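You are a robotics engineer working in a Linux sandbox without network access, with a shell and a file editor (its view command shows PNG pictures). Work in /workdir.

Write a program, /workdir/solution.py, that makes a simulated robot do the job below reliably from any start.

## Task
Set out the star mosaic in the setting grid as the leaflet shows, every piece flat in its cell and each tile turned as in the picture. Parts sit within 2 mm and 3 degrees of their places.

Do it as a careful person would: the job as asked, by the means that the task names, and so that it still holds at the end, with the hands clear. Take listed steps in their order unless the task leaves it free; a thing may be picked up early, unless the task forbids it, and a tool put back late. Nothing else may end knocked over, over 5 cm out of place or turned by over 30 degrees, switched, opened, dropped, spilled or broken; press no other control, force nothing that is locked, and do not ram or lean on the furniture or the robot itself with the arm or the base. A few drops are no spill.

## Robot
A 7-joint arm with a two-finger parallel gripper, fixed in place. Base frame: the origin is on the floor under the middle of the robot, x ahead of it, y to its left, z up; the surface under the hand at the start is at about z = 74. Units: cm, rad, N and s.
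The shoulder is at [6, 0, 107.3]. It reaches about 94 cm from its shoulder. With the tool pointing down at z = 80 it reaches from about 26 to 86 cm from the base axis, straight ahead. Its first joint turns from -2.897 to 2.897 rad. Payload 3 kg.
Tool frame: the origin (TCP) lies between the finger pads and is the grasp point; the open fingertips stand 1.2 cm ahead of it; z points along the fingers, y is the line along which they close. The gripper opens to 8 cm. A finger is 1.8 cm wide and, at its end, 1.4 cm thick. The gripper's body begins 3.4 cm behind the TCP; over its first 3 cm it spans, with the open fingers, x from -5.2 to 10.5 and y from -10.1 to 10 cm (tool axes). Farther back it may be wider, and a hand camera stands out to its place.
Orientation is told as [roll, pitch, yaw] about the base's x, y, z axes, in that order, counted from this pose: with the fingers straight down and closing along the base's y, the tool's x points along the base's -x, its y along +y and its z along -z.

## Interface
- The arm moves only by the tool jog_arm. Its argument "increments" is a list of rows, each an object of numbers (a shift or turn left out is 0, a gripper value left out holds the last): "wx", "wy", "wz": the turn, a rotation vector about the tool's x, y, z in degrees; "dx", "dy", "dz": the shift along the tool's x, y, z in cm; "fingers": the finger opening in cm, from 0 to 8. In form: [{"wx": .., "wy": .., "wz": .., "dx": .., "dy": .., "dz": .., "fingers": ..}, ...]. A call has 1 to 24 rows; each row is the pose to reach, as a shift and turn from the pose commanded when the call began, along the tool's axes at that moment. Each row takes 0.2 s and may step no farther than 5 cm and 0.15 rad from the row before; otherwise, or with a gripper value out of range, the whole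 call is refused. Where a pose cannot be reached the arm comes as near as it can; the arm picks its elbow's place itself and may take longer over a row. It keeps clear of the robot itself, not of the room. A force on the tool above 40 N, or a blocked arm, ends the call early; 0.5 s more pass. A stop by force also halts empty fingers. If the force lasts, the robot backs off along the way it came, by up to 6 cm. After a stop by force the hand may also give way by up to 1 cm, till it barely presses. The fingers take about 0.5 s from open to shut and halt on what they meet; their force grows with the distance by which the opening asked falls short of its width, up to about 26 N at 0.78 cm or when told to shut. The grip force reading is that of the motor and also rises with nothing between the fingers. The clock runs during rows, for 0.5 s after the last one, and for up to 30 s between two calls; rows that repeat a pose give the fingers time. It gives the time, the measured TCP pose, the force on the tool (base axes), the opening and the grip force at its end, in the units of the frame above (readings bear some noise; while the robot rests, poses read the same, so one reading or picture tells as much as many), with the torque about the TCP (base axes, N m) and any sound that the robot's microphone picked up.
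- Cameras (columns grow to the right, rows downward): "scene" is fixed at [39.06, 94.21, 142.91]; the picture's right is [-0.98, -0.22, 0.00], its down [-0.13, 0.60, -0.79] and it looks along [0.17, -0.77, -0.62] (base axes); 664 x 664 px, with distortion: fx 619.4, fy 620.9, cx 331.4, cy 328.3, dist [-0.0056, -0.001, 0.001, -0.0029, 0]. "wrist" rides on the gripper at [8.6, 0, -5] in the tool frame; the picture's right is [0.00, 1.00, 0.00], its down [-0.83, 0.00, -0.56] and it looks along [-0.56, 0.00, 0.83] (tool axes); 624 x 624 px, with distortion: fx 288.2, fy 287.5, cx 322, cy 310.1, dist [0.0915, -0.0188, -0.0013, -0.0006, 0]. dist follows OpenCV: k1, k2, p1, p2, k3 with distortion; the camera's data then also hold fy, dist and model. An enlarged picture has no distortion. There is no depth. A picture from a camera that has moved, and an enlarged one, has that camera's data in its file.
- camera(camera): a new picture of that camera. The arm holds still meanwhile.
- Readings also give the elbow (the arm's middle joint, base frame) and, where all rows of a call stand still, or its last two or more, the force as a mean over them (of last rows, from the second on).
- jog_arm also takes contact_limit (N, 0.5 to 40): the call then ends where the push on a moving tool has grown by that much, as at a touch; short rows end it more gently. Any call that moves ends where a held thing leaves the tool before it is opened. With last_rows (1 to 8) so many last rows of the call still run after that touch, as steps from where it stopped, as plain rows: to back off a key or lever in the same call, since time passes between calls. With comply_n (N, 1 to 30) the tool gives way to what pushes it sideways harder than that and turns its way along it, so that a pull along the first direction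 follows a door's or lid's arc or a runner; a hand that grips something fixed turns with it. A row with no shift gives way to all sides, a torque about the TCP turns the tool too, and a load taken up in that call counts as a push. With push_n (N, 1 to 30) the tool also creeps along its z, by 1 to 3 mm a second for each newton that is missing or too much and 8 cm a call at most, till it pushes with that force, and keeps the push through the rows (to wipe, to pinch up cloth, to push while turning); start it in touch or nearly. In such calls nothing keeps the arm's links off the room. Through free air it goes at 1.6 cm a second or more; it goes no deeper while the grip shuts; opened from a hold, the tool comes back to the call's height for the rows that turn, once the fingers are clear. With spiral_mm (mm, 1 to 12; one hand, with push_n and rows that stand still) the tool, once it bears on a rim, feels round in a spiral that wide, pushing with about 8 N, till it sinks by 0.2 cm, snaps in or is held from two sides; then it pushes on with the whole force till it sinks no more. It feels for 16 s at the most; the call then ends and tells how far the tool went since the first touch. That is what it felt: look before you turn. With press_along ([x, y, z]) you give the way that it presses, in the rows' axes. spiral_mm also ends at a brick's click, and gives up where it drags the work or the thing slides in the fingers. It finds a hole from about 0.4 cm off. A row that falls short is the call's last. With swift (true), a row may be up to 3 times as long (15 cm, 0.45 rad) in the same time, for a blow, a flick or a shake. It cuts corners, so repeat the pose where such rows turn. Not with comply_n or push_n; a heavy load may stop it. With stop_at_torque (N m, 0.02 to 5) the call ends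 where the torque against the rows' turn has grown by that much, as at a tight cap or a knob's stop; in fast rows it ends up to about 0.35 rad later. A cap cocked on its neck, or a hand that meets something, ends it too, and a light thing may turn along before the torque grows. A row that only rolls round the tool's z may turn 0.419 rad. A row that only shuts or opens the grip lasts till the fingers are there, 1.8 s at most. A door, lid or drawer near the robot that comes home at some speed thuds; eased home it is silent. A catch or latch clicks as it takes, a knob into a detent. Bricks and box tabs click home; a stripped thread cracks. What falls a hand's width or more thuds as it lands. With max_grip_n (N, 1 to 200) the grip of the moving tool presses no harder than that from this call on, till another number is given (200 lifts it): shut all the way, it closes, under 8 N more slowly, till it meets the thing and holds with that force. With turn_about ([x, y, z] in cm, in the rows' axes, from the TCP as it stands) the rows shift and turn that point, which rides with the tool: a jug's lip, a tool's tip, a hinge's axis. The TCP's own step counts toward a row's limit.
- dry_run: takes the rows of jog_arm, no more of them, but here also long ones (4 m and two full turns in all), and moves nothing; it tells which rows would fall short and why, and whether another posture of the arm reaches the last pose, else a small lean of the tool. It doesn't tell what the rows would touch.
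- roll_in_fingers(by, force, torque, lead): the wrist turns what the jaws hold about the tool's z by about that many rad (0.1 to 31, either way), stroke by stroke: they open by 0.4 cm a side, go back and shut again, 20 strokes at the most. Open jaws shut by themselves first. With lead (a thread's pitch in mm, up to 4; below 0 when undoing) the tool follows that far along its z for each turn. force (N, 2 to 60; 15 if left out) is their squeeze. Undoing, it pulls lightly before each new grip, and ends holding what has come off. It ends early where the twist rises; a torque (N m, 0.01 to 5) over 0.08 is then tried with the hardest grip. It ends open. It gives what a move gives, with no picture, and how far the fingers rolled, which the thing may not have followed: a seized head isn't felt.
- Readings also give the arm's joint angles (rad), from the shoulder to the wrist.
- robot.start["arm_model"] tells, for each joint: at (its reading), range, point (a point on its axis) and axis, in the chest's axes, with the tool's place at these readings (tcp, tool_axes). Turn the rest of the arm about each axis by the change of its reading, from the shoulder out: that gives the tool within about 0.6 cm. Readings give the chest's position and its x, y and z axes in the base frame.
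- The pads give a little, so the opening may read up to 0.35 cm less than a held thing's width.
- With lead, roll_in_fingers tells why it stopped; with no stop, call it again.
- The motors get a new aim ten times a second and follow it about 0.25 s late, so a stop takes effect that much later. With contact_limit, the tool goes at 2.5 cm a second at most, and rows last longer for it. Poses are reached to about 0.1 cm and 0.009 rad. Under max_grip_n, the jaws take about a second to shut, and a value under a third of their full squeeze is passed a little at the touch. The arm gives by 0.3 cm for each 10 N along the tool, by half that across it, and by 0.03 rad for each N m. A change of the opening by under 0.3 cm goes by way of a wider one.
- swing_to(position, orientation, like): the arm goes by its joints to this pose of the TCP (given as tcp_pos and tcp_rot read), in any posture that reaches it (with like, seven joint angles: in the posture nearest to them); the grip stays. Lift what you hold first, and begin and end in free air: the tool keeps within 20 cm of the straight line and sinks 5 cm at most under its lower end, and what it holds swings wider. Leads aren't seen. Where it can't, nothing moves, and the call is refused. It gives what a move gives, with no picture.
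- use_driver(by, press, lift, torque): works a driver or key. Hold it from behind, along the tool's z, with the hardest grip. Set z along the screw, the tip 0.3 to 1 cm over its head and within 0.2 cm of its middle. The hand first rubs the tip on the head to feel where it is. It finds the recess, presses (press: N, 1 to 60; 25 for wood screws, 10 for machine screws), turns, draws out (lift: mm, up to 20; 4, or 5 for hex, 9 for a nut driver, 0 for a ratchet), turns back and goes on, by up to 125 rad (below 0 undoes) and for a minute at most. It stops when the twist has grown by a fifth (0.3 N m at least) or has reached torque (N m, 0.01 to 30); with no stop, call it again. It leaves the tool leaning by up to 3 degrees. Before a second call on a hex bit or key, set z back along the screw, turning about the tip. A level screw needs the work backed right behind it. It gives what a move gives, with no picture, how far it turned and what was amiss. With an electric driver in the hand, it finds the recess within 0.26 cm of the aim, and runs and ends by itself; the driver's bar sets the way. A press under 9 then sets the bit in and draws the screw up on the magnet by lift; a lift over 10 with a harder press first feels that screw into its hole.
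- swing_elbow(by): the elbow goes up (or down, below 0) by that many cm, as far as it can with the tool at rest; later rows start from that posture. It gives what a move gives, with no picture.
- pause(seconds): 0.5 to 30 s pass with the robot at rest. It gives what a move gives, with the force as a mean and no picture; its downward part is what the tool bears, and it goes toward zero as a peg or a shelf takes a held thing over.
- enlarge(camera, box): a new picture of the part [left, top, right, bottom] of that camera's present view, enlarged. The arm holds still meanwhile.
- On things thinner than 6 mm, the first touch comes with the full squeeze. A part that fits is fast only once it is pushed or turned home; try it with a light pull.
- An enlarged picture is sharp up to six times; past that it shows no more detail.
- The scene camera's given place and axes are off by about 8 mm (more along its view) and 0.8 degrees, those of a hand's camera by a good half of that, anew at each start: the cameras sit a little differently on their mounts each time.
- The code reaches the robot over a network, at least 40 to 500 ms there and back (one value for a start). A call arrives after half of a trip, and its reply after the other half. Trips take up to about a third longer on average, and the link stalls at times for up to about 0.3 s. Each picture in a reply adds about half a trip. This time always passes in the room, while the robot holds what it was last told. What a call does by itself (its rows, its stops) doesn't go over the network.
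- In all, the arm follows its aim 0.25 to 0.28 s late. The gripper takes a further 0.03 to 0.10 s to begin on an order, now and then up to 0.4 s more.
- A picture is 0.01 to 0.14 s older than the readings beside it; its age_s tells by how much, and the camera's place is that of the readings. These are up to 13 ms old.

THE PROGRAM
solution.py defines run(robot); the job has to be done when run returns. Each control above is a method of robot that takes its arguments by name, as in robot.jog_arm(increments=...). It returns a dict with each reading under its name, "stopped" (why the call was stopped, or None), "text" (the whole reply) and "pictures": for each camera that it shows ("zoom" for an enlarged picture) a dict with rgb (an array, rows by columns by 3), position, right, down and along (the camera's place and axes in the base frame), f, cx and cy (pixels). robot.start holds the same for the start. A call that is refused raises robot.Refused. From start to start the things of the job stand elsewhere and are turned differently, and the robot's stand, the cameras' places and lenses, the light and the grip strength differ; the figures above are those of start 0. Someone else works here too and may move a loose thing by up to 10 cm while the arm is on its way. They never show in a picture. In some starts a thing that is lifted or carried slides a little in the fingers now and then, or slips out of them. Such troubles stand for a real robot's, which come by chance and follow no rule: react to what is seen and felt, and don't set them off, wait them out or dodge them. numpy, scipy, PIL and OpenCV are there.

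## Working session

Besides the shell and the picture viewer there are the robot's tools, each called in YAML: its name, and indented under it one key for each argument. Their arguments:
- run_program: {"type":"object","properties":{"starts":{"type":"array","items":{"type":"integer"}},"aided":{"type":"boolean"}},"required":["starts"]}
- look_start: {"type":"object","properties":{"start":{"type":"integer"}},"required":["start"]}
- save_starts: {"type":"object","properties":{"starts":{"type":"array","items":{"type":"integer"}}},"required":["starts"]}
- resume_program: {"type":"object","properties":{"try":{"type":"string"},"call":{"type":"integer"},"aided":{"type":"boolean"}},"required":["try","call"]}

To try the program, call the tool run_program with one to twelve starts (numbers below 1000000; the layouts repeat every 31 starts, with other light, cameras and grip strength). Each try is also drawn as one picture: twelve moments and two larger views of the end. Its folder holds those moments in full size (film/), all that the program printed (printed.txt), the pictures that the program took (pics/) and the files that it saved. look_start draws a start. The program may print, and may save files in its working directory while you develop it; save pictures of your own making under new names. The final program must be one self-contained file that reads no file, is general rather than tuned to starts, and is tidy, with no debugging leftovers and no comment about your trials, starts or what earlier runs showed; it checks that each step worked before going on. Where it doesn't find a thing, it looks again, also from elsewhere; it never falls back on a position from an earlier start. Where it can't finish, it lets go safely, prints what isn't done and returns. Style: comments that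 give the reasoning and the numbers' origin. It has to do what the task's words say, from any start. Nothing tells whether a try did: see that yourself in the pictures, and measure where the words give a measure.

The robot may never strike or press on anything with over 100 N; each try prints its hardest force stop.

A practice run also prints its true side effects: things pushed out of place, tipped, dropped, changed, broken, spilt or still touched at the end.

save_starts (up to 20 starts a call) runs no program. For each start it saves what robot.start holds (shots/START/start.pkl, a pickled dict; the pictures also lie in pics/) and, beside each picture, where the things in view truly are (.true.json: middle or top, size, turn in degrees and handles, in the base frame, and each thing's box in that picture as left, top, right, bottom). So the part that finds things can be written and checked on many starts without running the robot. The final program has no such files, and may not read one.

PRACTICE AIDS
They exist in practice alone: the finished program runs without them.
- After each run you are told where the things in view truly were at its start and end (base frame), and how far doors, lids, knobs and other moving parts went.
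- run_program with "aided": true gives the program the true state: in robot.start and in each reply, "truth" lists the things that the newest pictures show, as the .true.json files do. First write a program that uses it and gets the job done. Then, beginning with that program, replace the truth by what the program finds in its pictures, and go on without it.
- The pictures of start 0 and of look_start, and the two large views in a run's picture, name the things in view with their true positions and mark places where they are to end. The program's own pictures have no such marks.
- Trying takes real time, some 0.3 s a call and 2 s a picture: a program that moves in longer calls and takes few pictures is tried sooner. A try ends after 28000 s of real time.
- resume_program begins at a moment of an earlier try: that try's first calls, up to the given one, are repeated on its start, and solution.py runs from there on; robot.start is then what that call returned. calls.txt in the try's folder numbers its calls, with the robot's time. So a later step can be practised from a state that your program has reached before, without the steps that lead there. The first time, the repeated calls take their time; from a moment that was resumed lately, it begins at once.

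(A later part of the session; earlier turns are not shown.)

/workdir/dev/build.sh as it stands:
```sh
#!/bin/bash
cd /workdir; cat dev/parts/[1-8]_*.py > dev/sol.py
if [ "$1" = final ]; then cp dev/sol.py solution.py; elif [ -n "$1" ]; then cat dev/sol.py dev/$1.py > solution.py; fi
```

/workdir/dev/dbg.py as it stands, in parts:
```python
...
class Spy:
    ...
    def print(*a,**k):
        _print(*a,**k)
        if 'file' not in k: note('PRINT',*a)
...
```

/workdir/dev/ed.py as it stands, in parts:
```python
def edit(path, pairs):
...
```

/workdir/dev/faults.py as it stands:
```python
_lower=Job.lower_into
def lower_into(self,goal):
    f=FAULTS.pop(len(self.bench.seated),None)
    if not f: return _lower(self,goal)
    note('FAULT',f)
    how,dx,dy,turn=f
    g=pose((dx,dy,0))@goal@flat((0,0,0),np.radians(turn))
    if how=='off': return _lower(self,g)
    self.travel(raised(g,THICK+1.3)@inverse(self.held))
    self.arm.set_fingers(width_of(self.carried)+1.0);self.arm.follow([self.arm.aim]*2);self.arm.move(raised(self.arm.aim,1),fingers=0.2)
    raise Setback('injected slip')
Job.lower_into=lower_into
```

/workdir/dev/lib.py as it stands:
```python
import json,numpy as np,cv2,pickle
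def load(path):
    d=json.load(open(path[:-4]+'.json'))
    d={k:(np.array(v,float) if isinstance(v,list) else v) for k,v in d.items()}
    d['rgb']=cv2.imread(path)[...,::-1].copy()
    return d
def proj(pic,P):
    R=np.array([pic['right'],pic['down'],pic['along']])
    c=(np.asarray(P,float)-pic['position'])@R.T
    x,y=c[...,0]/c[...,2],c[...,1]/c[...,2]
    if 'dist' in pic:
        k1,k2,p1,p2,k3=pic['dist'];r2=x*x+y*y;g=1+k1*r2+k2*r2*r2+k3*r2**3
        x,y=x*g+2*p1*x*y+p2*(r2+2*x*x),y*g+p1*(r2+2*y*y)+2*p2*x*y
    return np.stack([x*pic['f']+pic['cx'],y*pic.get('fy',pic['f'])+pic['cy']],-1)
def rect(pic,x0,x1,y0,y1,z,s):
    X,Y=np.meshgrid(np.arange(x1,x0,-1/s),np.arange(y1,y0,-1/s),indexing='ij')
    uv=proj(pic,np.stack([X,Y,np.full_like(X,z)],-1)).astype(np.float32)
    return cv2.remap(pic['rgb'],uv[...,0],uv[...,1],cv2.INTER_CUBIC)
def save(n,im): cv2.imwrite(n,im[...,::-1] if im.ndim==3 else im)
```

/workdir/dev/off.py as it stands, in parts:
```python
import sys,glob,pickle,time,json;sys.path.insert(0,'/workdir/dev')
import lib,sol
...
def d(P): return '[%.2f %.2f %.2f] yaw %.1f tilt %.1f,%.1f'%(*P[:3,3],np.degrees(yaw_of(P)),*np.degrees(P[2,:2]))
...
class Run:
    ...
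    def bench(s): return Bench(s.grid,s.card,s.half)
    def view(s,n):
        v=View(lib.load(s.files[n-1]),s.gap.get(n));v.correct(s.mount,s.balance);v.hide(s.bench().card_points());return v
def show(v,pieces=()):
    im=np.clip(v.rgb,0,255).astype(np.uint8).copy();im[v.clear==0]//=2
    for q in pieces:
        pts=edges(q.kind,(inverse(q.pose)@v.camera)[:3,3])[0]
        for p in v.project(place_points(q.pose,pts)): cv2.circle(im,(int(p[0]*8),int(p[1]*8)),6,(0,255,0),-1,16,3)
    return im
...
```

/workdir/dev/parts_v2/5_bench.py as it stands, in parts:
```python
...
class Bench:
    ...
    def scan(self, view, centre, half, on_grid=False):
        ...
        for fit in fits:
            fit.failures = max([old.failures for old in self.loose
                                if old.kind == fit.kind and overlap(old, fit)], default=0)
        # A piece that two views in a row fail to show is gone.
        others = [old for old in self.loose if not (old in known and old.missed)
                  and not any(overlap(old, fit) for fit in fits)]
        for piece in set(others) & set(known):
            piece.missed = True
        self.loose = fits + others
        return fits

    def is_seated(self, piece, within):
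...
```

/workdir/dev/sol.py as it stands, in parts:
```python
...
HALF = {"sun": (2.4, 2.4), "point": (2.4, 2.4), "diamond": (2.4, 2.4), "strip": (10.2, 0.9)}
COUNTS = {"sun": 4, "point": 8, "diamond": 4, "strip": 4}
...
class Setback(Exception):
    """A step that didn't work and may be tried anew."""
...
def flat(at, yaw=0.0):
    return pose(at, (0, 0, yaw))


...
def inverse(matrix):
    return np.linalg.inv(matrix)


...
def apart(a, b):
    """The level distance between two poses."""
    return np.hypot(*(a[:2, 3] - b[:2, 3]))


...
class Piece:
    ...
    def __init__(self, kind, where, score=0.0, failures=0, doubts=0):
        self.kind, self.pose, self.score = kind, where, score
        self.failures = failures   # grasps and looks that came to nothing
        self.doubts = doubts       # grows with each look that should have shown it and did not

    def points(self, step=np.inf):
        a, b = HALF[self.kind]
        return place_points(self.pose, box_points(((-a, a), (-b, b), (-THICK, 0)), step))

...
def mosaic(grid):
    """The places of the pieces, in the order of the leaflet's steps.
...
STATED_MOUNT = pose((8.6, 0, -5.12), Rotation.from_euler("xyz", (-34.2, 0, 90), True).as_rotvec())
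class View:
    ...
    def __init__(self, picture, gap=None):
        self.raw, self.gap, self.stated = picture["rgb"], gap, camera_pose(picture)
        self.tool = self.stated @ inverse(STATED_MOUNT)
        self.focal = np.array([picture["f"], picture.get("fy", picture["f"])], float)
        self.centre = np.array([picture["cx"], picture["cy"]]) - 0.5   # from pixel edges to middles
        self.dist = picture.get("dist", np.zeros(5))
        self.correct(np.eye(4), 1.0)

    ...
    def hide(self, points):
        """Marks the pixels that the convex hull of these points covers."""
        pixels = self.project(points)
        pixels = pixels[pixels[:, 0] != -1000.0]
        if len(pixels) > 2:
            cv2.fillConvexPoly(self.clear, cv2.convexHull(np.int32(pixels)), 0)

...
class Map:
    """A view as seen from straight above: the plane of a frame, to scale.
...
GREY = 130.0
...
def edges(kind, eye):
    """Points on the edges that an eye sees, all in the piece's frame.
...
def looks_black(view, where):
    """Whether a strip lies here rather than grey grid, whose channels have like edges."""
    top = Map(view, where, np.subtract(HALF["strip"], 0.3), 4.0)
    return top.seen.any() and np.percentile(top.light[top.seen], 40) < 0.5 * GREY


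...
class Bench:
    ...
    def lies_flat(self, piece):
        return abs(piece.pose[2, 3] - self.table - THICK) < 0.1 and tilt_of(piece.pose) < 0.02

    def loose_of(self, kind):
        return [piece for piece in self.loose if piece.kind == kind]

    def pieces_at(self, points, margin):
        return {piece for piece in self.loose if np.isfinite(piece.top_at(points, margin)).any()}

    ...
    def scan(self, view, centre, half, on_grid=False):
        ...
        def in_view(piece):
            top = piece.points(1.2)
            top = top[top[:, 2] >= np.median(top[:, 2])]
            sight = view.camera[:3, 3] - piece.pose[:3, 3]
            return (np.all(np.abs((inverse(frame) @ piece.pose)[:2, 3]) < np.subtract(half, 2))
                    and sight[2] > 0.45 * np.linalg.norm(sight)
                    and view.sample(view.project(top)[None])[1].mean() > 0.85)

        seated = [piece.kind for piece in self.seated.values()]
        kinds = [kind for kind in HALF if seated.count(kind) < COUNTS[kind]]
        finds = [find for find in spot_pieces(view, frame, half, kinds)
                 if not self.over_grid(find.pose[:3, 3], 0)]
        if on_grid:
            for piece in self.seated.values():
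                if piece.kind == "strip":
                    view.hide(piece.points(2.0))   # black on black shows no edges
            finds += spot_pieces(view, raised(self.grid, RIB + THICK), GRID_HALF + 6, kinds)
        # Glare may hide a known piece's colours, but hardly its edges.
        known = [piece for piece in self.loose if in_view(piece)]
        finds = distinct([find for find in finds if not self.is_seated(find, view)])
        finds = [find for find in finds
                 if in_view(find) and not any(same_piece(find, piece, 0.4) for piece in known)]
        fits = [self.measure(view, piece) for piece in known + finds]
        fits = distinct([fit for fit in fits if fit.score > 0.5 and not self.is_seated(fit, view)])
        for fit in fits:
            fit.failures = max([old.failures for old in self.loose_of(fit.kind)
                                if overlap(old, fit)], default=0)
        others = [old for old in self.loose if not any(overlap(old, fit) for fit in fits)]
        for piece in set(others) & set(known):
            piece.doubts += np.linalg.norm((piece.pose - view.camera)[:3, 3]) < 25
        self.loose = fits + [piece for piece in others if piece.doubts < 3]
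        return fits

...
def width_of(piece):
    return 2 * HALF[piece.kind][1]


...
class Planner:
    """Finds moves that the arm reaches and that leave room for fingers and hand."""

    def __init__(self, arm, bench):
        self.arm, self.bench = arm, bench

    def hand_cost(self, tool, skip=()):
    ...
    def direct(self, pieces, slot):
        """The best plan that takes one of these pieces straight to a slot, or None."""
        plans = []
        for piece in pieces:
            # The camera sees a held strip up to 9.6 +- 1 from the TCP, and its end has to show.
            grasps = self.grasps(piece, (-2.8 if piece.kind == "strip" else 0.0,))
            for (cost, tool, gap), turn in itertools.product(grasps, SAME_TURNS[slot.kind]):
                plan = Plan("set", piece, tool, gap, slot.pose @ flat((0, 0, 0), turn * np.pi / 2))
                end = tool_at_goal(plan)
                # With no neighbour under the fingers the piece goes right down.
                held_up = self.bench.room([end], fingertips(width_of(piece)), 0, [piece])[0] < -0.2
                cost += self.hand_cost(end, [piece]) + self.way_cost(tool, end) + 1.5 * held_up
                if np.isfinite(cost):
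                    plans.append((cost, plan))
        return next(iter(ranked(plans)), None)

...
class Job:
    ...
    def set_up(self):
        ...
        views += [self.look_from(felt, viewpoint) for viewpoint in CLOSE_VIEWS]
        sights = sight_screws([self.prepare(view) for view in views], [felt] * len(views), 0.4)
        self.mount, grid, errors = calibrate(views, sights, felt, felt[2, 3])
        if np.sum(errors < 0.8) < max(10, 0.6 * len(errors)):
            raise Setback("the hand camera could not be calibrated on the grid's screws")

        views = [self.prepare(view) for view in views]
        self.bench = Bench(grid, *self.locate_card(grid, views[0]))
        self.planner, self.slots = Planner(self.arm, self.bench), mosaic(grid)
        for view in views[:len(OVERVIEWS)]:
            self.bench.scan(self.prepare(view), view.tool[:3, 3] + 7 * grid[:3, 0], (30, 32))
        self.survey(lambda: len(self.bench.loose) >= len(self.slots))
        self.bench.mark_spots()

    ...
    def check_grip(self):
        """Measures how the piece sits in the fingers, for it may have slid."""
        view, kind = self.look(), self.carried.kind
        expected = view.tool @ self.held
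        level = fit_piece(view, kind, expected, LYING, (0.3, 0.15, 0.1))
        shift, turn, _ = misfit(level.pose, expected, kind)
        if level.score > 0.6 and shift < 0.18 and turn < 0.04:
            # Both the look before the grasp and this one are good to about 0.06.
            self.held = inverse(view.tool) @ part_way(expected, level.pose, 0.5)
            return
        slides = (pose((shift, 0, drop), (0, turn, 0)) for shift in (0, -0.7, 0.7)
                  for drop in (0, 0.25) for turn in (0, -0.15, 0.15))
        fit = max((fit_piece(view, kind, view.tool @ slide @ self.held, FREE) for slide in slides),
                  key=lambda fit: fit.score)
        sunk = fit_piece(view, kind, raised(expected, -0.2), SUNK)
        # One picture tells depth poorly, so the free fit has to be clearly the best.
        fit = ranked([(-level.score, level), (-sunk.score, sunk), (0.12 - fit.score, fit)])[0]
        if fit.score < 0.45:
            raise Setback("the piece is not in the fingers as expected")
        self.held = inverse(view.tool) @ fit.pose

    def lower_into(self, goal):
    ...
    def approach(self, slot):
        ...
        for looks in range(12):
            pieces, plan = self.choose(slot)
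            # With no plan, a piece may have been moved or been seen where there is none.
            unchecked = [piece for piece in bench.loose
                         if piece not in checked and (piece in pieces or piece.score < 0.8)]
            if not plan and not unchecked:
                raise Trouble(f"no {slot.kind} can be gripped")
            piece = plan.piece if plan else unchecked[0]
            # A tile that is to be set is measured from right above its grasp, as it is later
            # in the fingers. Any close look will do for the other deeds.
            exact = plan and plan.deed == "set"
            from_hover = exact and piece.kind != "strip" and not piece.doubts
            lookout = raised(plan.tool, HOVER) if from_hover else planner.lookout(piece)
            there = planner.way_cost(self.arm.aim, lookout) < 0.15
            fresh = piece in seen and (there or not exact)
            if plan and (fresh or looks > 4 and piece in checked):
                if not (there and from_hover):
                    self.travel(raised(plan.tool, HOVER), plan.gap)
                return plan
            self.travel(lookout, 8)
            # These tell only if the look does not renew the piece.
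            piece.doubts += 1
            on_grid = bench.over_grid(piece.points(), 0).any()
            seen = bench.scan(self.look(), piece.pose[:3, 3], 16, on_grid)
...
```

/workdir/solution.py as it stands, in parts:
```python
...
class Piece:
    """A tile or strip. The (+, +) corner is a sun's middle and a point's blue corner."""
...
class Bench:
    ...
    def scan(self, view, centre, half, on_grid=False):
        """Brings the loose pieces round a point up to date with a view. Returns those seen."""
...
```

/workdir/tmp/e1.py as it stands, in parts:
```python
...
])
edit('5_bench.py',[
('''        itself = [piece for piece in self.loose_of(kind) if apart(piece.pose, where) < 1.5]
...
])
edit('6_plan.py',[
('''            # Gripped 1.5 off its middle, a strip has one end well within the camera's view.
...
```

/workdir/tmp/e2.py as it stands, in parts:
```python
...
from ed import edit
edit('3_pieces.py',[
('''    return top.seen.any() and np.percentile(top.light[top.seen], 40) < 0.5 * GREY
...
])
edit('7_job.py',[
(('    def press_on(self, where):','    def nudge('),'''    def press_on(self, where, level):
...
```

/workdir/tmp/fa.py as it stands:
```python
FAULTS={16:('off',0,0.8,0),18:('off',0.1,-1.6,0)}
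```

View /workdir/tmp/a.png

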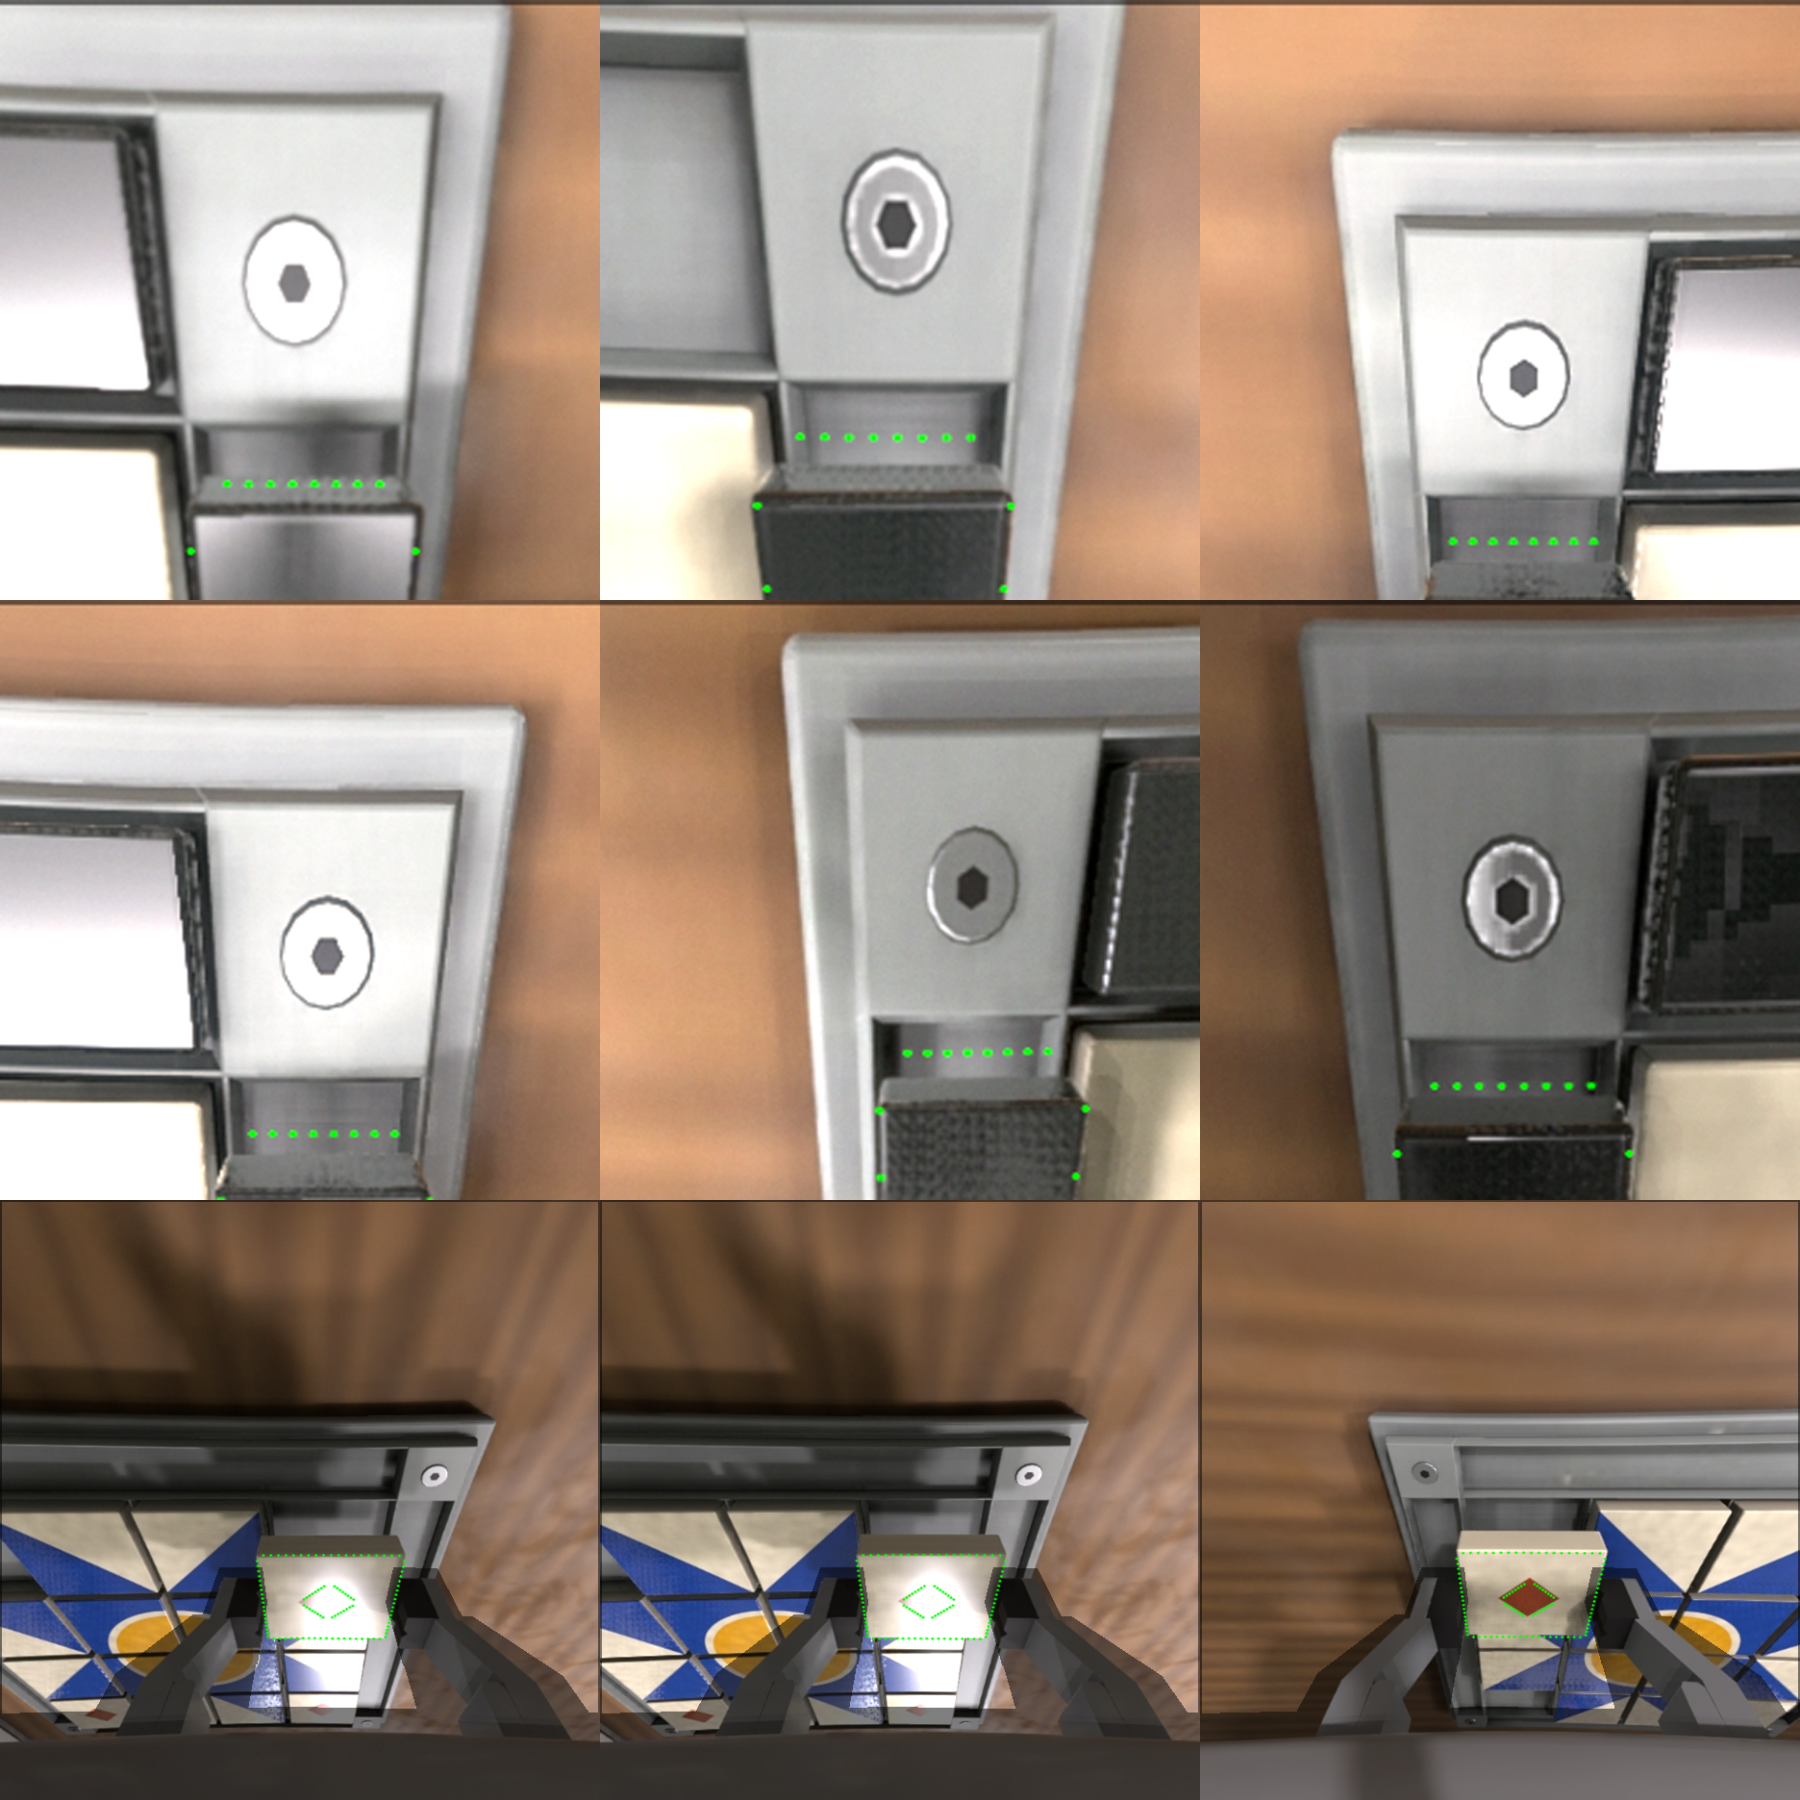

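```bash
cd /workdir; grep -n "st0\.[0-9]*@6[5-9],2[0-3]\|st1.00@6[5-9],2[0-3]\|strip 0\.\|strip 1\." runs/017_start50/trace.txt | cut -c1-170 | head; for s in 62 66 75; do grep -A1 "plan set strip" runs/017_start$s/trace.txt | grep TRUE | cut -c1-80; grep "held" runs/017_start$s/trace.txt | tail -8 | cut -c1-70; done
cat > tmp/k9.py <<'E'
import sys;sys.path.insert(0,'/workdir/dev')
from off import *
def st(v,P):
    top=Map(v,P,np.subtract(HALF['strip'],0.3),4.0);s=top.seen
    if not s.any(): return None
    return np.percentile(top.light[s],40)/GREY,np.mean(top.warm[s]<-0.25),np.mean(top.warm[s]>0.25),np.mean((top.light[s]<0.5*GREY)&(abs(top.warm[s])<0.2))
R=[];E=[]
for dd in sorted(glob.glob('/workdir/runs/01[4-7]*')):
    r=Run(dd.split('/')[-1]);slots=mosaic(r.grid)
    L=[e for e in r.log if e[0] in('inspect','proud')]
    for i,e in enumerate(L):
        if e[0]=='inspect' and e[2]=='strip' and i+1<len(L) and L[i+1][0]=='proud' and L[i+1][1] is not None and abs(L[i+1][1])<0.1:
            slot=min(slots[16:],key=lambda s:apart(s.pose,e[3]));v=r.view(e[1]);R.append(st(v,slot.pose))
            if slot is slots[16]:
                for o in slots[17:]:
                    x=st(v,o.pose)
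                    if x:E.append(x)
print('real',len(R));print(np.percentile(R,[0,5,50,95,100],axis=0));print('empty',len(E));print(np.percentile(E,[0,5,50,95,100],axis=0))
r=Run('017_start49')
for e in r.log:
    if e[0]=='scan' and 44<e[1]<70:
        for k,P,s in e[3]:
            if k=='strip':print(e[1],np.round(st(r.view(e[1]),P),2))
E
python tmp/k9.py
```

```text
11:  90.5 p011     strip 0.98 [64.04 -35.76 75.06] yaw 162.8 tilt -0.0,-0.0
16:  90.5 p011     strip 0.97 [62.21 -26.43 75.06] yaw 174.4 tilt -0.0,0.0
20:  90.5 p011     strip 1.00 [69.70 54.54 75.06] yaw 6.0 tilt -0.0,-0.0
25:  90.5 p011     strip 0.99 [62.23 48.30 75.06] yaw 2.4 tilt -0.0,-0.0
203: 805.0 p064 plan set strip 0.99 [62.29 -26.47 75.06] yaw 174.6 tilt 0.0,0.0 | grasp [59.51 -26.20 75.66] yaw -5.4 tilt -0.0,-0.0 gap 3.0 
231: 924.2 p073 plan set strip 1.00 [62.03 48.33 75.06] yaw 2.0 tilt -0.0,0.0 | grasp [59.23 48.24 75.66] yaw 2.0 tilt -0.0,0.0 gap 3.0 
241: 967.6 p076 plan set strip 0.85 [64.12 -35.65 75.06] yaw 162.9 tilt -0.0,0.0 | grasp [61.44 -34.83 75.66] yaw -17.1 tilt 0.0,-0.0 gap 3.0 
256:1044.3 p080 plan slide strip 1.00 [69.69 54.55 75.06] yaw 6.1 tilt 0.0,-0.0 | grasp [68.60 54.80 76.74] yaw 86.4 tilt 11.8,-12.1 gap 0.5 | goal [60.74 53.60 75.06] ya
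259:1062.7 p081 plan set strip 1.00 [60.77 53.67 75.06] yaw 6.0 tilt 0.0,0.0 | grasp [57.98 53.37 75.66] yaw 6.0 tilt 0.0,0.0 gap 3.0 
 740.3 p065        TRUE err [ 4.4  -5.61  0.04] yaw 0.0 tilt 0
 804.8 p069        TRUE err [-0.1  -0.06  0.04] yaw 5.0 tilt 0
 859.7 p073        TRUE err [-0.01  0.04  0.04] yaw 0.0 tilt 0
 946.0 p078        TRUE err [0.04 0.03 0.04] yaw 3.0 tilt 0
 747.7 p065 picked gap 1.74 held [2.79 0.00 -0.52] yaw -180.0 tilt 0.0
 754.2 p066 held [2.87 -0.00 -0.52] yaw 180.0 tilt -0.0,0.0 fits 0.96 
 812.2 p069 picked gap 1.7 held [2.80 -0.00 -0.58] yaw 0.0 tilt 0.0,-0
 816.0 p070 held [3.31 -0.00 -0.55] yaw 0.1 tilt -0.3,-0.0 fits 1.00 1
 867.1 p073 picked gap 1.71 held [2.79 0.00 -0.63] yaw -0.0 tilt -0.0,
 871.9 p074 held [2.82 0.00 -0.63] yaw 0.1 tilt -0.0,-0.0 fits 0.88 0.
 953.7 p078 picked gap 1.69 held [2.84 0.00 -0.59] yaw -180.0 tilt -0.
 962.2 p079 held [3.11 -0.01 -0.59] yaw -180.0 tilt 0.0,-0.0 fits 0.99
 833.9 p067        TRUE err [0.22 0.05 0.03] yaw -3.0 tilt 0
 901.0 p071        TRUE err [0.18 0.09 0.03] yaw -7.0 tilt 0
 958.1 p075        TRUE err [-20.42 -43.41  -0.77] yaw 90.0 tilt 0
1049.5 p080        TRUE err [0.15 0.07 0.03] yaw -3.0 tilt 0
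 841.5 p067 picked gap 1.73 held [2.83 0.00 -0.65] yaw -180.0 tilt 0.0
 848.2 p068 held [2.81 0.01 -0.65] yaw 179.9 tilt -0.0,-0.0 fits 0.78 
 908.6 p071 picked gap 1.73 held [2.79 0.00 -0.61] yaw 0.0 tilt 0.0,-0
 912.7 p072 held [3.37 0.01 -0.63] yaw -0.1 tilt -0.8,-0.0 fits 0.00 1
 965.7 p075 picked gap 1.77 held [2.77 0.00 -0.54] yaw -180.0 tilt -0.
 972.3 p076 held [2.79 0.01 -0.54] yaw 179.9 tilt -0.0,-0.0 fits 0.63 
1057.2 p080 picked gap 1.73 held [2.71 0.00 -0.58] yaw 0.0 tilt -0.0,0
1065.5 p081 held [2.22 0.02 -0.63] yaw 0.4 tilt -0.8,0.0 fits 0.38 0.9
 856.4 p076        TRUE err [0.16 0.11 0.02] yaw -3.0 tilt 0
 921.9 p080        TRUE err [0.16 0.05 0.02] yaw 7.0 tilt 0
 998.7 p086        TRUE err [0.16 0.06 0.02] yaw 7.0 tilt 0
1066.3 p090        TRUE err [  2.56 -44.28  -0.78] yaw 90.0 tilt 0
 864.1 p076 picked gap 1.66 held [2.70 -0.00 -0.60] yaw -180.0 tilt 0.
 870.8 p077 held [2.73 0.01 -0.60] yaw -179.9 tilt 0.0,-0.0 fits 1.00 
 929.4 p080 picked gap 1.71 held [2.73 0.00 -0.66] yaw -180.0 tilt 0.0
 934.1 p081 held [3.12 -0.02 -0.63] yaw -179.8 tilt 0.9,-0.0 fits 0.93
1006.2 p086 picked gap 1.7 held [2.69 0.00 -0.65] yaw -0.0 tilt -0.0,-
1013.9 p087 held [2.73 -0.01 -0.65] yaw -0.1 tilt -0.0,-0.0 fits 1.00 
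1073.9 p090 picked gap 1.7 held [2.84 0.00 -0.58] yaw -180.0 tilt -0.0
1079.0 p091 held [2.82 0.01 -0.58] yaw -179.9 tilt 0.0,-0.0 fits 0.95 
real 77
[[0.197 0.    0.    0.   ]
 [0.219 0.    0.    0.178]
 [0.394 0.    0.    0.647]
 [0.632 0.    0.    1.   ]
 [0.724 0.    0.    1.   ]]
empty 42
[[0.437 0.    0.    0.   ]
 [0.547 0.    0.    0.009]
 [0.656 0.    0.    0.191]
 [0.86  0.    0.396 0.379]
 [0.896 0.    0.405 0.515]]
45 [0.46 0.18 0.   0.42]
59 [0.38 0.2  0.   0.65]
63 [0.4  0.19 0.   0.6 ]
67 [0.34 0.2  0.   0.69]
```

```bash
cd /workdir; sed -n '1,32p' runs/017_start50/trace.txt | cut -c1-120; grep -n "scan" runs/017_start50/trace.txt | grep " st" | cut -c1-150
```

```text
  39.0 p007 cal [-0.055 -0.223  0.001] [ 0.0033 -0.0056  0.0001] [68.20 10.02 75.02] yaw 0.0 tilt 0.0,0.0 [0.8 0.5 0.4 0
  90.5 p011 cal [-0.029 -0.316  0.126] [ 0.0032 -0.0062 -0.0001] [68.19 10.02 74.86] yaw -0.0 tilt 0.0,0.0 [1.  0.6 0.5 
  90.5 p011 scan 9 di1.00@73,30,75.1 su1.00@80,29,75.1 di1.00@72,-10,75.1 di1.00@84,39,75.1 su1.00@64,-11,75.1 po0.99@65
  90.5 p011 scan 15 di1.00@73,30,75.1 di1.00@84,39,75.1 di1.00@55,28,75.1 st1.00@70,55,75.1 su1.00@54,38,75.1 po0.99@65,
  90.5 p011 scan 20 di1.00@72,-10,75.1 su1.00@64,-11,75.1 po1.00@55,-18,75.1 po0.99@65,-19,75.1 st0.98@64,-36,75.1 po0.9
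  90.5 p011 mount [-0.029 -0.316  0.126] [ 0.0032 -0.0062 -0.0001] grid [68.19 10.02 74.86] yaw -0.0 tilt 0.0,0.0 card [
  90.5 p011     diamond 1.00 [71.57 -10.12 75.06] yaw 18.8 tilt 0.0,0.0
  90.5 p011     sun 1.00 [63.54 -10.76 75.06] yaw 177.4 tilt -0.0,0.0
  90.5 p011     point 1.00 [55.13 -17.61 75.06] yaw -113.8 tilt -0.0,0.0
  90.5 p011     point 0.99 [65.10 -19.03 75.06] yaw -94.0 tilt -0.0,0.0
  90.5 p011     strip 0.98 [64.04 -35.76 75.06] yaw 162.8 tilt -0.0,-0.0
  90.5 p011     point 0.98 [81.61 -10.80 75.06] yaw -12.1 tilt 0.0,0.0
  90.5 p011     point 0.98 [44.88 0.62 75.06] yaw -19.0 tilt 0.0,0.0
  90.5 p011     sun 0.97 [84.63 -20.30 75.06] yaw -78.9 tilt 0.0,0.0
  90.5 p011     point 0.97 [76.32 -19.13 75.06] yaw 89.7 tilt -0.0,-0.0
  90.5 p011     strip 0.97 [62.21 -26.43 75.06] yaw 174.4 tilt -0.0,0.0
  90.5 p011     diamond 1.00 [72.76 30.21 75.06] yaw 68.0 tilt 0.0,-0.0
  90.5 p011     diamond 1.00 [83.85 38.84 75.06] yaw 73.0 tilt 0.0,-0.0
  90.5 p011     diamond 1.00 [54.94 27.99 75.06] yaw 6.4 tilt 0.0,-0.0
  90.5 p011     strip 1.00 [69.70 54.54 75.06] yaw 6.0 tilt -0.0,-0.0
  90.5 p011     sun 1.00 [54.26 37.72 75.06] yaw -161.8 tilt 0.0,-0.0
  90.5 p011     point 0.99 [64.66 30.17 75.06] yaw -131.5 tilt -0.0,0.0
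  90.5 p011     sun 0.99 [80.47 28.57 75.06] yaw -95.8 tilt 0.0,0.0
  90.5 p011     point 0.99 [62.75 41.25 75.06] yaw -106.3 tilt -0.0,0.0
  90.5 p011     strip 0.99 [62.23 48.30 75.06] yaw 2.4 tilt -0.0,-0.0
  90.5 p011     point 0.97 [71.72 40.70 75.06] yaw 86.2 tilt 0.0,-0.0
  90.5 p011 ===== step 2, sun 1
 101.3 p012 scan 20 su0.97@64,-11,75.1 di0.95@72,-10,75.1 po0.95@65,-19,75.1
 101.3 p012 plan set sun 0.97 [63.56 -10.77 75.06] yaw 177.1 tilt -0.0,-0.0 | grasp [63.56 -10.77 75.66] yaw -92.9 tilt 
 101.3 p012        TRUE err [-0.04  0.03  0.06] yaw -3.0 tilt 0
 111.0 p012 picked gap 4.69 held [-0.04 -0.00 -0.60] yaw -90.0 tilt -0.0,0.0
 115.2 p013 held [-0.05 -0.02 -0.60] yaw -89.8 tilt -0.0,-0.0 fits 0.95 0.95 1
4:  90.5 p011 scan 15 di1.00@73,30,75.1 di1.00@84,39,75.1 di1.00@55,28,75.1 st1.00@70,55,75.1 su1.00@54,38,75.1 po0.99@65,30,75.1 su0.99@80,29,75.1 po
5:  90.5 p011 scan 20 di1.00@72,-10,75.1 su1.00@64,-11,75.1 po1.00@55,-18,75.1 po0.99@65,-19,75.1 st0.98@64,-36,75.1 po0.98@82,-11,75.1 po0.98@45,1,75
109: 465.1 p036 scan 13 st0.99@62,-26,75.1 po0.95@55,-18,75.1 po0.88@65,-19,75.1
129: 537.8 p042 scan 11 st1.00@62,48,75.1 po0.98@63,41,75.1
179: 704.7 p057 scan 7 di1.00@73,30,75.1 st0.62@70,24,75.5
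202: 798.7 p064 scan 5 st0.99@62,-26,75.1
230: 918.1 p073 scan 3 st1.00@62,48,75.1 st0.98@70,55,75.1
240: 962.4 p076 scan 2 st0.85@64,-36,75.1
255:1037.0 p080 scan 1 st1.00@70,55,75.1
258:1057.5 p081 scan 1 st1.00@61,54,75.1
```

```bash
cd /workdir; cat > tmp/e3.py <<'E'
import sys;sys.path.insert(0,'/workdir/dev')
from ed import edit
edit('3_pieces.py',[
('''    """Whether a strip lies here rather than grey grid, whose channels have like edges."""
    top = Map(view, where, np.subtract(HALF["strip"], 0.3), 4.0)
    return top.seen.any() and np.percentile(top.light[top.seen], 40) < 0.5 * GREY
''','''    """Whether a strip lies here rather than blue tiles or grey grid, which have like edges."""
    top = Map(view, where, np.subtract(HALF["strip"], 0.3), 4.0)
    return (top.seen.any() and np.percentile(top.light[top.seen], 40) < 0.5 * GREY
            and np.mean(top.warm[top.seen] < -0.25) < 0.05)
'''),
])
edit('5_bench.py',[
('''    def pieces_at(self, points, margin):''','''    def seated_of(self, kind):
        return [piece for piece in self.seated.values() if piece.kind == kind]

    def is_credible(self, piece):
        """Ribs and shadows can look like a propped piece, so a faint one has to be missing."""
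        known = [other for other in self.loose_of(piece.kind)
                 if self.lies_flat(other) and other.score > 0.75 and not other.doubts]
        missing = len(known + self.seated_of(piece.kind)) < COUNTS[piece.kind]
        return piece.doubts < 3 and (missing or self.lies_flat(piece) or piece.score > 0.8)

    def pieces_at(self, points, margin):'''),
('''        seated = [piece.kind for piece in self.seated.values()]
        kinds = [kind for kind in HALF if seated.count(kind) < COUNTS[kind]]
''','''        kinds = [kind for kind in HALF if len(self.seated_of(kind)) < COUNTS[kind]]
'''),
('''            for piece in self.seated.values():
                if piece.kind == "strip":
                    view.hide(piece.points(2.0))   # black on black shows no edges
''','''            for piece in self.seated_of("strip"):
                view.hide(piece.points(2.0))   # black on black shows no edges
'''),
('''        self.loose = fits + [piece for piece in others if piece.doubts < 3]
''','''        self.loose = fits + others
        self.loose = [piece for piece in self.loose if self.is_credible(piece)]
'''),
])
edit('6_plan.py',[
('''    def __init__(self, arm, bench):
        self.arm, self.bench = arm, bench
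''','''    def __init__(self, arm, bench, camera):
        self.arm, self.bench = arm, bench
        # A strip is held with one end right under the camera: only there is that end's outline
        # sharp, and 0.8 farther out it would leave the picture.
        self.strip_offset = camera[0, 3] + 0.1 - HALF["strip"][0]
'''),
('''            # The camera sees a held strip up to 9.6 +- 1 from the TCP, and its end has to show.
            grasps = self.grasps(piece, (-2.8 if piece.kind == "strip" else 0.0,))
''','''            grasps = self.grasps(piece, (self.strip_offset if piece.kind == "strip" else 0.0,))
'''),
])
edit('7_job.py',[
('''        self.planner, self.slots = Planner(self.arm, self.bench), mosaic(grid)
''','''        self.planner = Planner(self.arm, self.bench, STATED_MOUNT @ self.mount)
        self.slots = mosaic(grid)
'''),
('''        if fit.score < 0.45:
            raise Setback("the piece is not in the fingers as expected")
        self.held = inverse(view.tool) @ fit.pose
''','''        # Glare may wash out a piece that the fingers still feel; the check in its cell tells then.
        if fit.score > 0.6:
            self.held = inverse(view.tool) @ fit.pose
        elif abs(self.arm.gap - width_of(self.carried)) > 0.35:
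            raise Setback("the piece is not in the fingers as expected")
'''),
('''            # A tile that is to be set is measured from right above its grasp, as it is later
            # in the fingers. Any close look will do for the other deeds.
            exact = plan and plan.deed == "set"
            from_hover = exact and piece.kind != "strip" and not piece.doubts
''','''            # A tile that is to be set is measured from right above its grasp, as it is later
            # in the fingers. Any close look will do for moving a piece that lies flat.
            to_set = plan and plan.deed == "set"
            from_hover = to_set and piece.kind != "strip" and not piece.doubts
'''),
('''            fresh = piece in seen and (there or not exact)
''','''            fresh = piece in seen and (there or not to_set and bench.lies_flat(piece))
'''),
])
E
python tmp/e3.py; dev/build.sh; awk 'length>100' dev/sol.py; grep -rn "Planner(" tmp/*.py dev/*.py | grep -v sol.py | head -5; python tmp/t.py 017_start48 "sun 1|sun 4" "xxx" 70 | cut -c1-150
```

```text
tmp/e3.py:55:('''        self.planner, self.slots = Planner(self.arm, self.bench), mosaic(grid)
tmp/e3.py:56:''','''        self.planner = Planner(self.arm, self.bench, STATED_MOUNT @ self.mount)
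tmp/f1.py:4:    r=Run(name);b=r.bench();arm=Arm(FakeRobot());pl=Planner(arm,b)
tmp/f2.py:8:    b=Bench(flat((68.2,10.05,74.8)),flat((87.2,10.5,74.0)),21.4);b.loose=tr;pl=Planner(arm,b)
tmp/p2.py:4:    j=Job(FakeRobot());j.bench=b;b.mark_spots();j.planner=Planner(j.arm,b);j.slots=mosaic(b.grid);out=[];ims=[];tmax=0
p013 ===== step 2, sun 1
p014 scan 20 su1.00@43,33,75.0
p014 plan set sun 1.00 [42.60 33.31 75.03] yaw 179.1  | grasp [42.60 33.31 75.63] yaw -0.9  gap 6.0
p014 TRUE err [ 0. -0.09 0.03] yaw -1.0 tilt 0
p014 picked gap 4.69 held [0.04 -0.00 -0.63] yaw -180.0 
p014 PRINT step 2, sun 1: stopped in row 17: the held thing left the tool; the commanded pose is now the measured one
p014 RECOVER
p015 scan 20 su0.97@63,18,76.3
p016 scan 20 su0.98@63,18,76.3 po0.96@65,29,75.0
p016 plan set sun 0.98 [62.72 18.36 76.33] yaw -179.4  | grasp [62.72 18.36 76.93] yaw 0.6  gap 6.0
p016 TRUE err [ 0.02 -0.04 0.03] yaw 1.0 tilt 0
p016 picked gap 4.7 held [0.07 -0.00 -0.65] yaw -180.0 
p017 held [0.04 -0.01 -0.65] yaw 179.9  fits 0.93 0.93 1
p017 down True [0.01 -0.10 0.11] yaw 0.2 tilt -0.3,-0.1 lag [-0.01 0.09 -0. ]
p018 inspect 0.99 [-0.01 0.01 -0.00] yaw -0.0 
p018 TRUE err [ 0.07 -0.06 0.03] yaw 0.0 tilt 0
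p018 proud -0.005
p026 ===== step 2, sun 4
p027 scan 17 po1.00@77,-19,75.0 su0.99@86,-20,75.0 po0.97@80,-9,75.0
p027 plan carry point 1.00 [77.47 -19.34 75.03] yaw 67.9  | grasp [77.47 -19.34 75.63] yaw 67.9  gap 6.0 | goal [64.87 -11.48 75.03] yaw 67.9 
p027 TRUE err [ -2.63 -10.14 0.03] yaw -173.0 tilt 0
p027 picked gap 4.7 held [-0.03 0.00 -0.64] yaw 0.0 
p028 scan 17 su1.00@86,-20,75.0 po0.99@80,-9,75.0
p028 plan slide sun 1.00 [85.65 -20.00 75.03] yaw -104.9  | grasp [85.02 -19.84 76.38] yaw -14.1 tilt 11.4,0.0 gap 0.5 | goal [80.45 -17.02 75.03] yaw
p028 TRUE err [ 0.05 -0. 0.03] yaw 75.0 tilt 0
p029 scan 17 su1.00@81,-17,75.0 po0.99@80,-9,75.0
p029 plan set sun 1.00 [80.53 -17.10 75.03] yaw -104.9  | grasp [80.53 -17.10 75.63] yaw -14.9  gap 6.0
p029 TRUE err [0.13 0. 0.03] yaw 75.0 tilt 0
p029 picked gap 4.72 held [0.01 0.00 -0.46] yaw -90.0 
p029 PRINT step 2, sun 4: stopped in row 17: the held thing left the tool; the commanded pose is now the measured one
p029 RECOVER
p030 scan 17 di1.00@73,-9,75.0 su1.00@78,-12,75.9 po0.75@80,-9,75.0
p031 scan 17 su1.00@78,-12,75.9 di0.99@73,-9,75.0
p031 plan set sun 1.00 [78.42 -12.41 75.94] yaw -59.1 tilt -15.7,7.4 | grasp [78.44 -12.59 76.51] yaw -59.1 tilt -15.7,7.4 gap 6.0
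p031 TRUE err [ 0.12 -0.21 0.04] yaw 122.0 tilt 18
p031 PRINT step 2, sun 4: stopped in row 5: the held thing left the tool; the commanded pose is now the measured one
p031 RECOVER
p032 scan 17 su1.00@78,-13,75.7 di1.00@73,-9,75.0 po0.84@80,-9,75.0
p033 scan 17 su1.00@78,-13,75.8 di1.00@73,-9,75.0 po0.90@80,-9,75.0
p033 plan set sun 1.00 [78.35 -12.83 75.84] yaw -61.0 tilt -14.2,5.9 | grasp [78.37 -12.99 76.42] yaw -61.0 tilt -14.2,5.9 gap 6.0
p033 TRUE err [ 0.05 -0.13 0.04] yaw 120.0 tilt 16
p033 picked gap 4.7 held [0.08 -0.00 -0.59] yaw -0.0 
p033 PRINT step 2, sun 4: stopped in row 5: the held thing left the tool; the commanded pose is now the measured one
p033 RECOVER
p034 scan 17 su0.96@71,6,76.6
p035 scan 17 su0.99@71,6,76.3
p035 plan set sun 0.99 [71.47 5.79 76.33] yaw 77.2  | grasp [71.47 5.79 77.15] yaw -12.8  gap 6.0
p035 TRUE err [ 0.07 -0.01 0.03] yaw -103.0 tilt 0
p035 picked gap 4.7 held [-0.07 0.00 -0.83] yaw 90.0 
p036 held [-0.12 0.01 -0.83] yaw 90.1  fits 0.97 0.97 1
p036 down True [-0.07 -0.02 0.37] yaw 0.1 tilt -0.1,-0.1 lag [ 0.02 -0.06 -0. ]
p037 inspect 0.98 [0.05 0.05 0.00] yaw 0.0 
p037 TRUE err [ 0.01 -0. 0.03] yaw -90.0 tilt 0
p037 proud 0.005
```

```bash
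cd /workdir; echo "FAULTS={}" > tmp/fa.py; dev/build.sh dbg; cat tmp/fa.py dev/faults.py >> solution.py; python - <<'E'
import sys;sys.path.insert(0,'/workdir/dev')
from off import *
r=Run('017_start49');slots=mosaic(r.grid)
for n in (45,59,63,67):
    b=r.bench();b.seated={s.name:Piece(s.kind,s.pose) for s in slots[:11]}
    print(n,['%s %.2f %s'%(p.kind,p.score,d(p.pose)) for p in b.scan(r.view(n),np.array((73,-5,75.9)),16,True)])
E
```

```text
45 ['diamond 1.00 [72.65 -10.62 75.04] yaw 12.5 tilt 0.0,0.0']
59 ['diamond 1.00 [72.65 -10.60 75.04] yaw 12.5 tilt 0.0,0.0', 'point 0.97 [72.79 -4.75 75.88] yaw 146.6 tilt 7.9,-11.9']
63 ['diamond 1.00 [72.63 -10.62 75.04] yaw 12.5 tilt 0.0,0.0']
67 ['diamond 1.00 [72.63 -10.62 75.04] yaw 12.5 tilt 0.0,0.0', 'point 0.97 [72.76 -4.78 75.88] yaw 146.6 tilt 7.9,-11.9']
```

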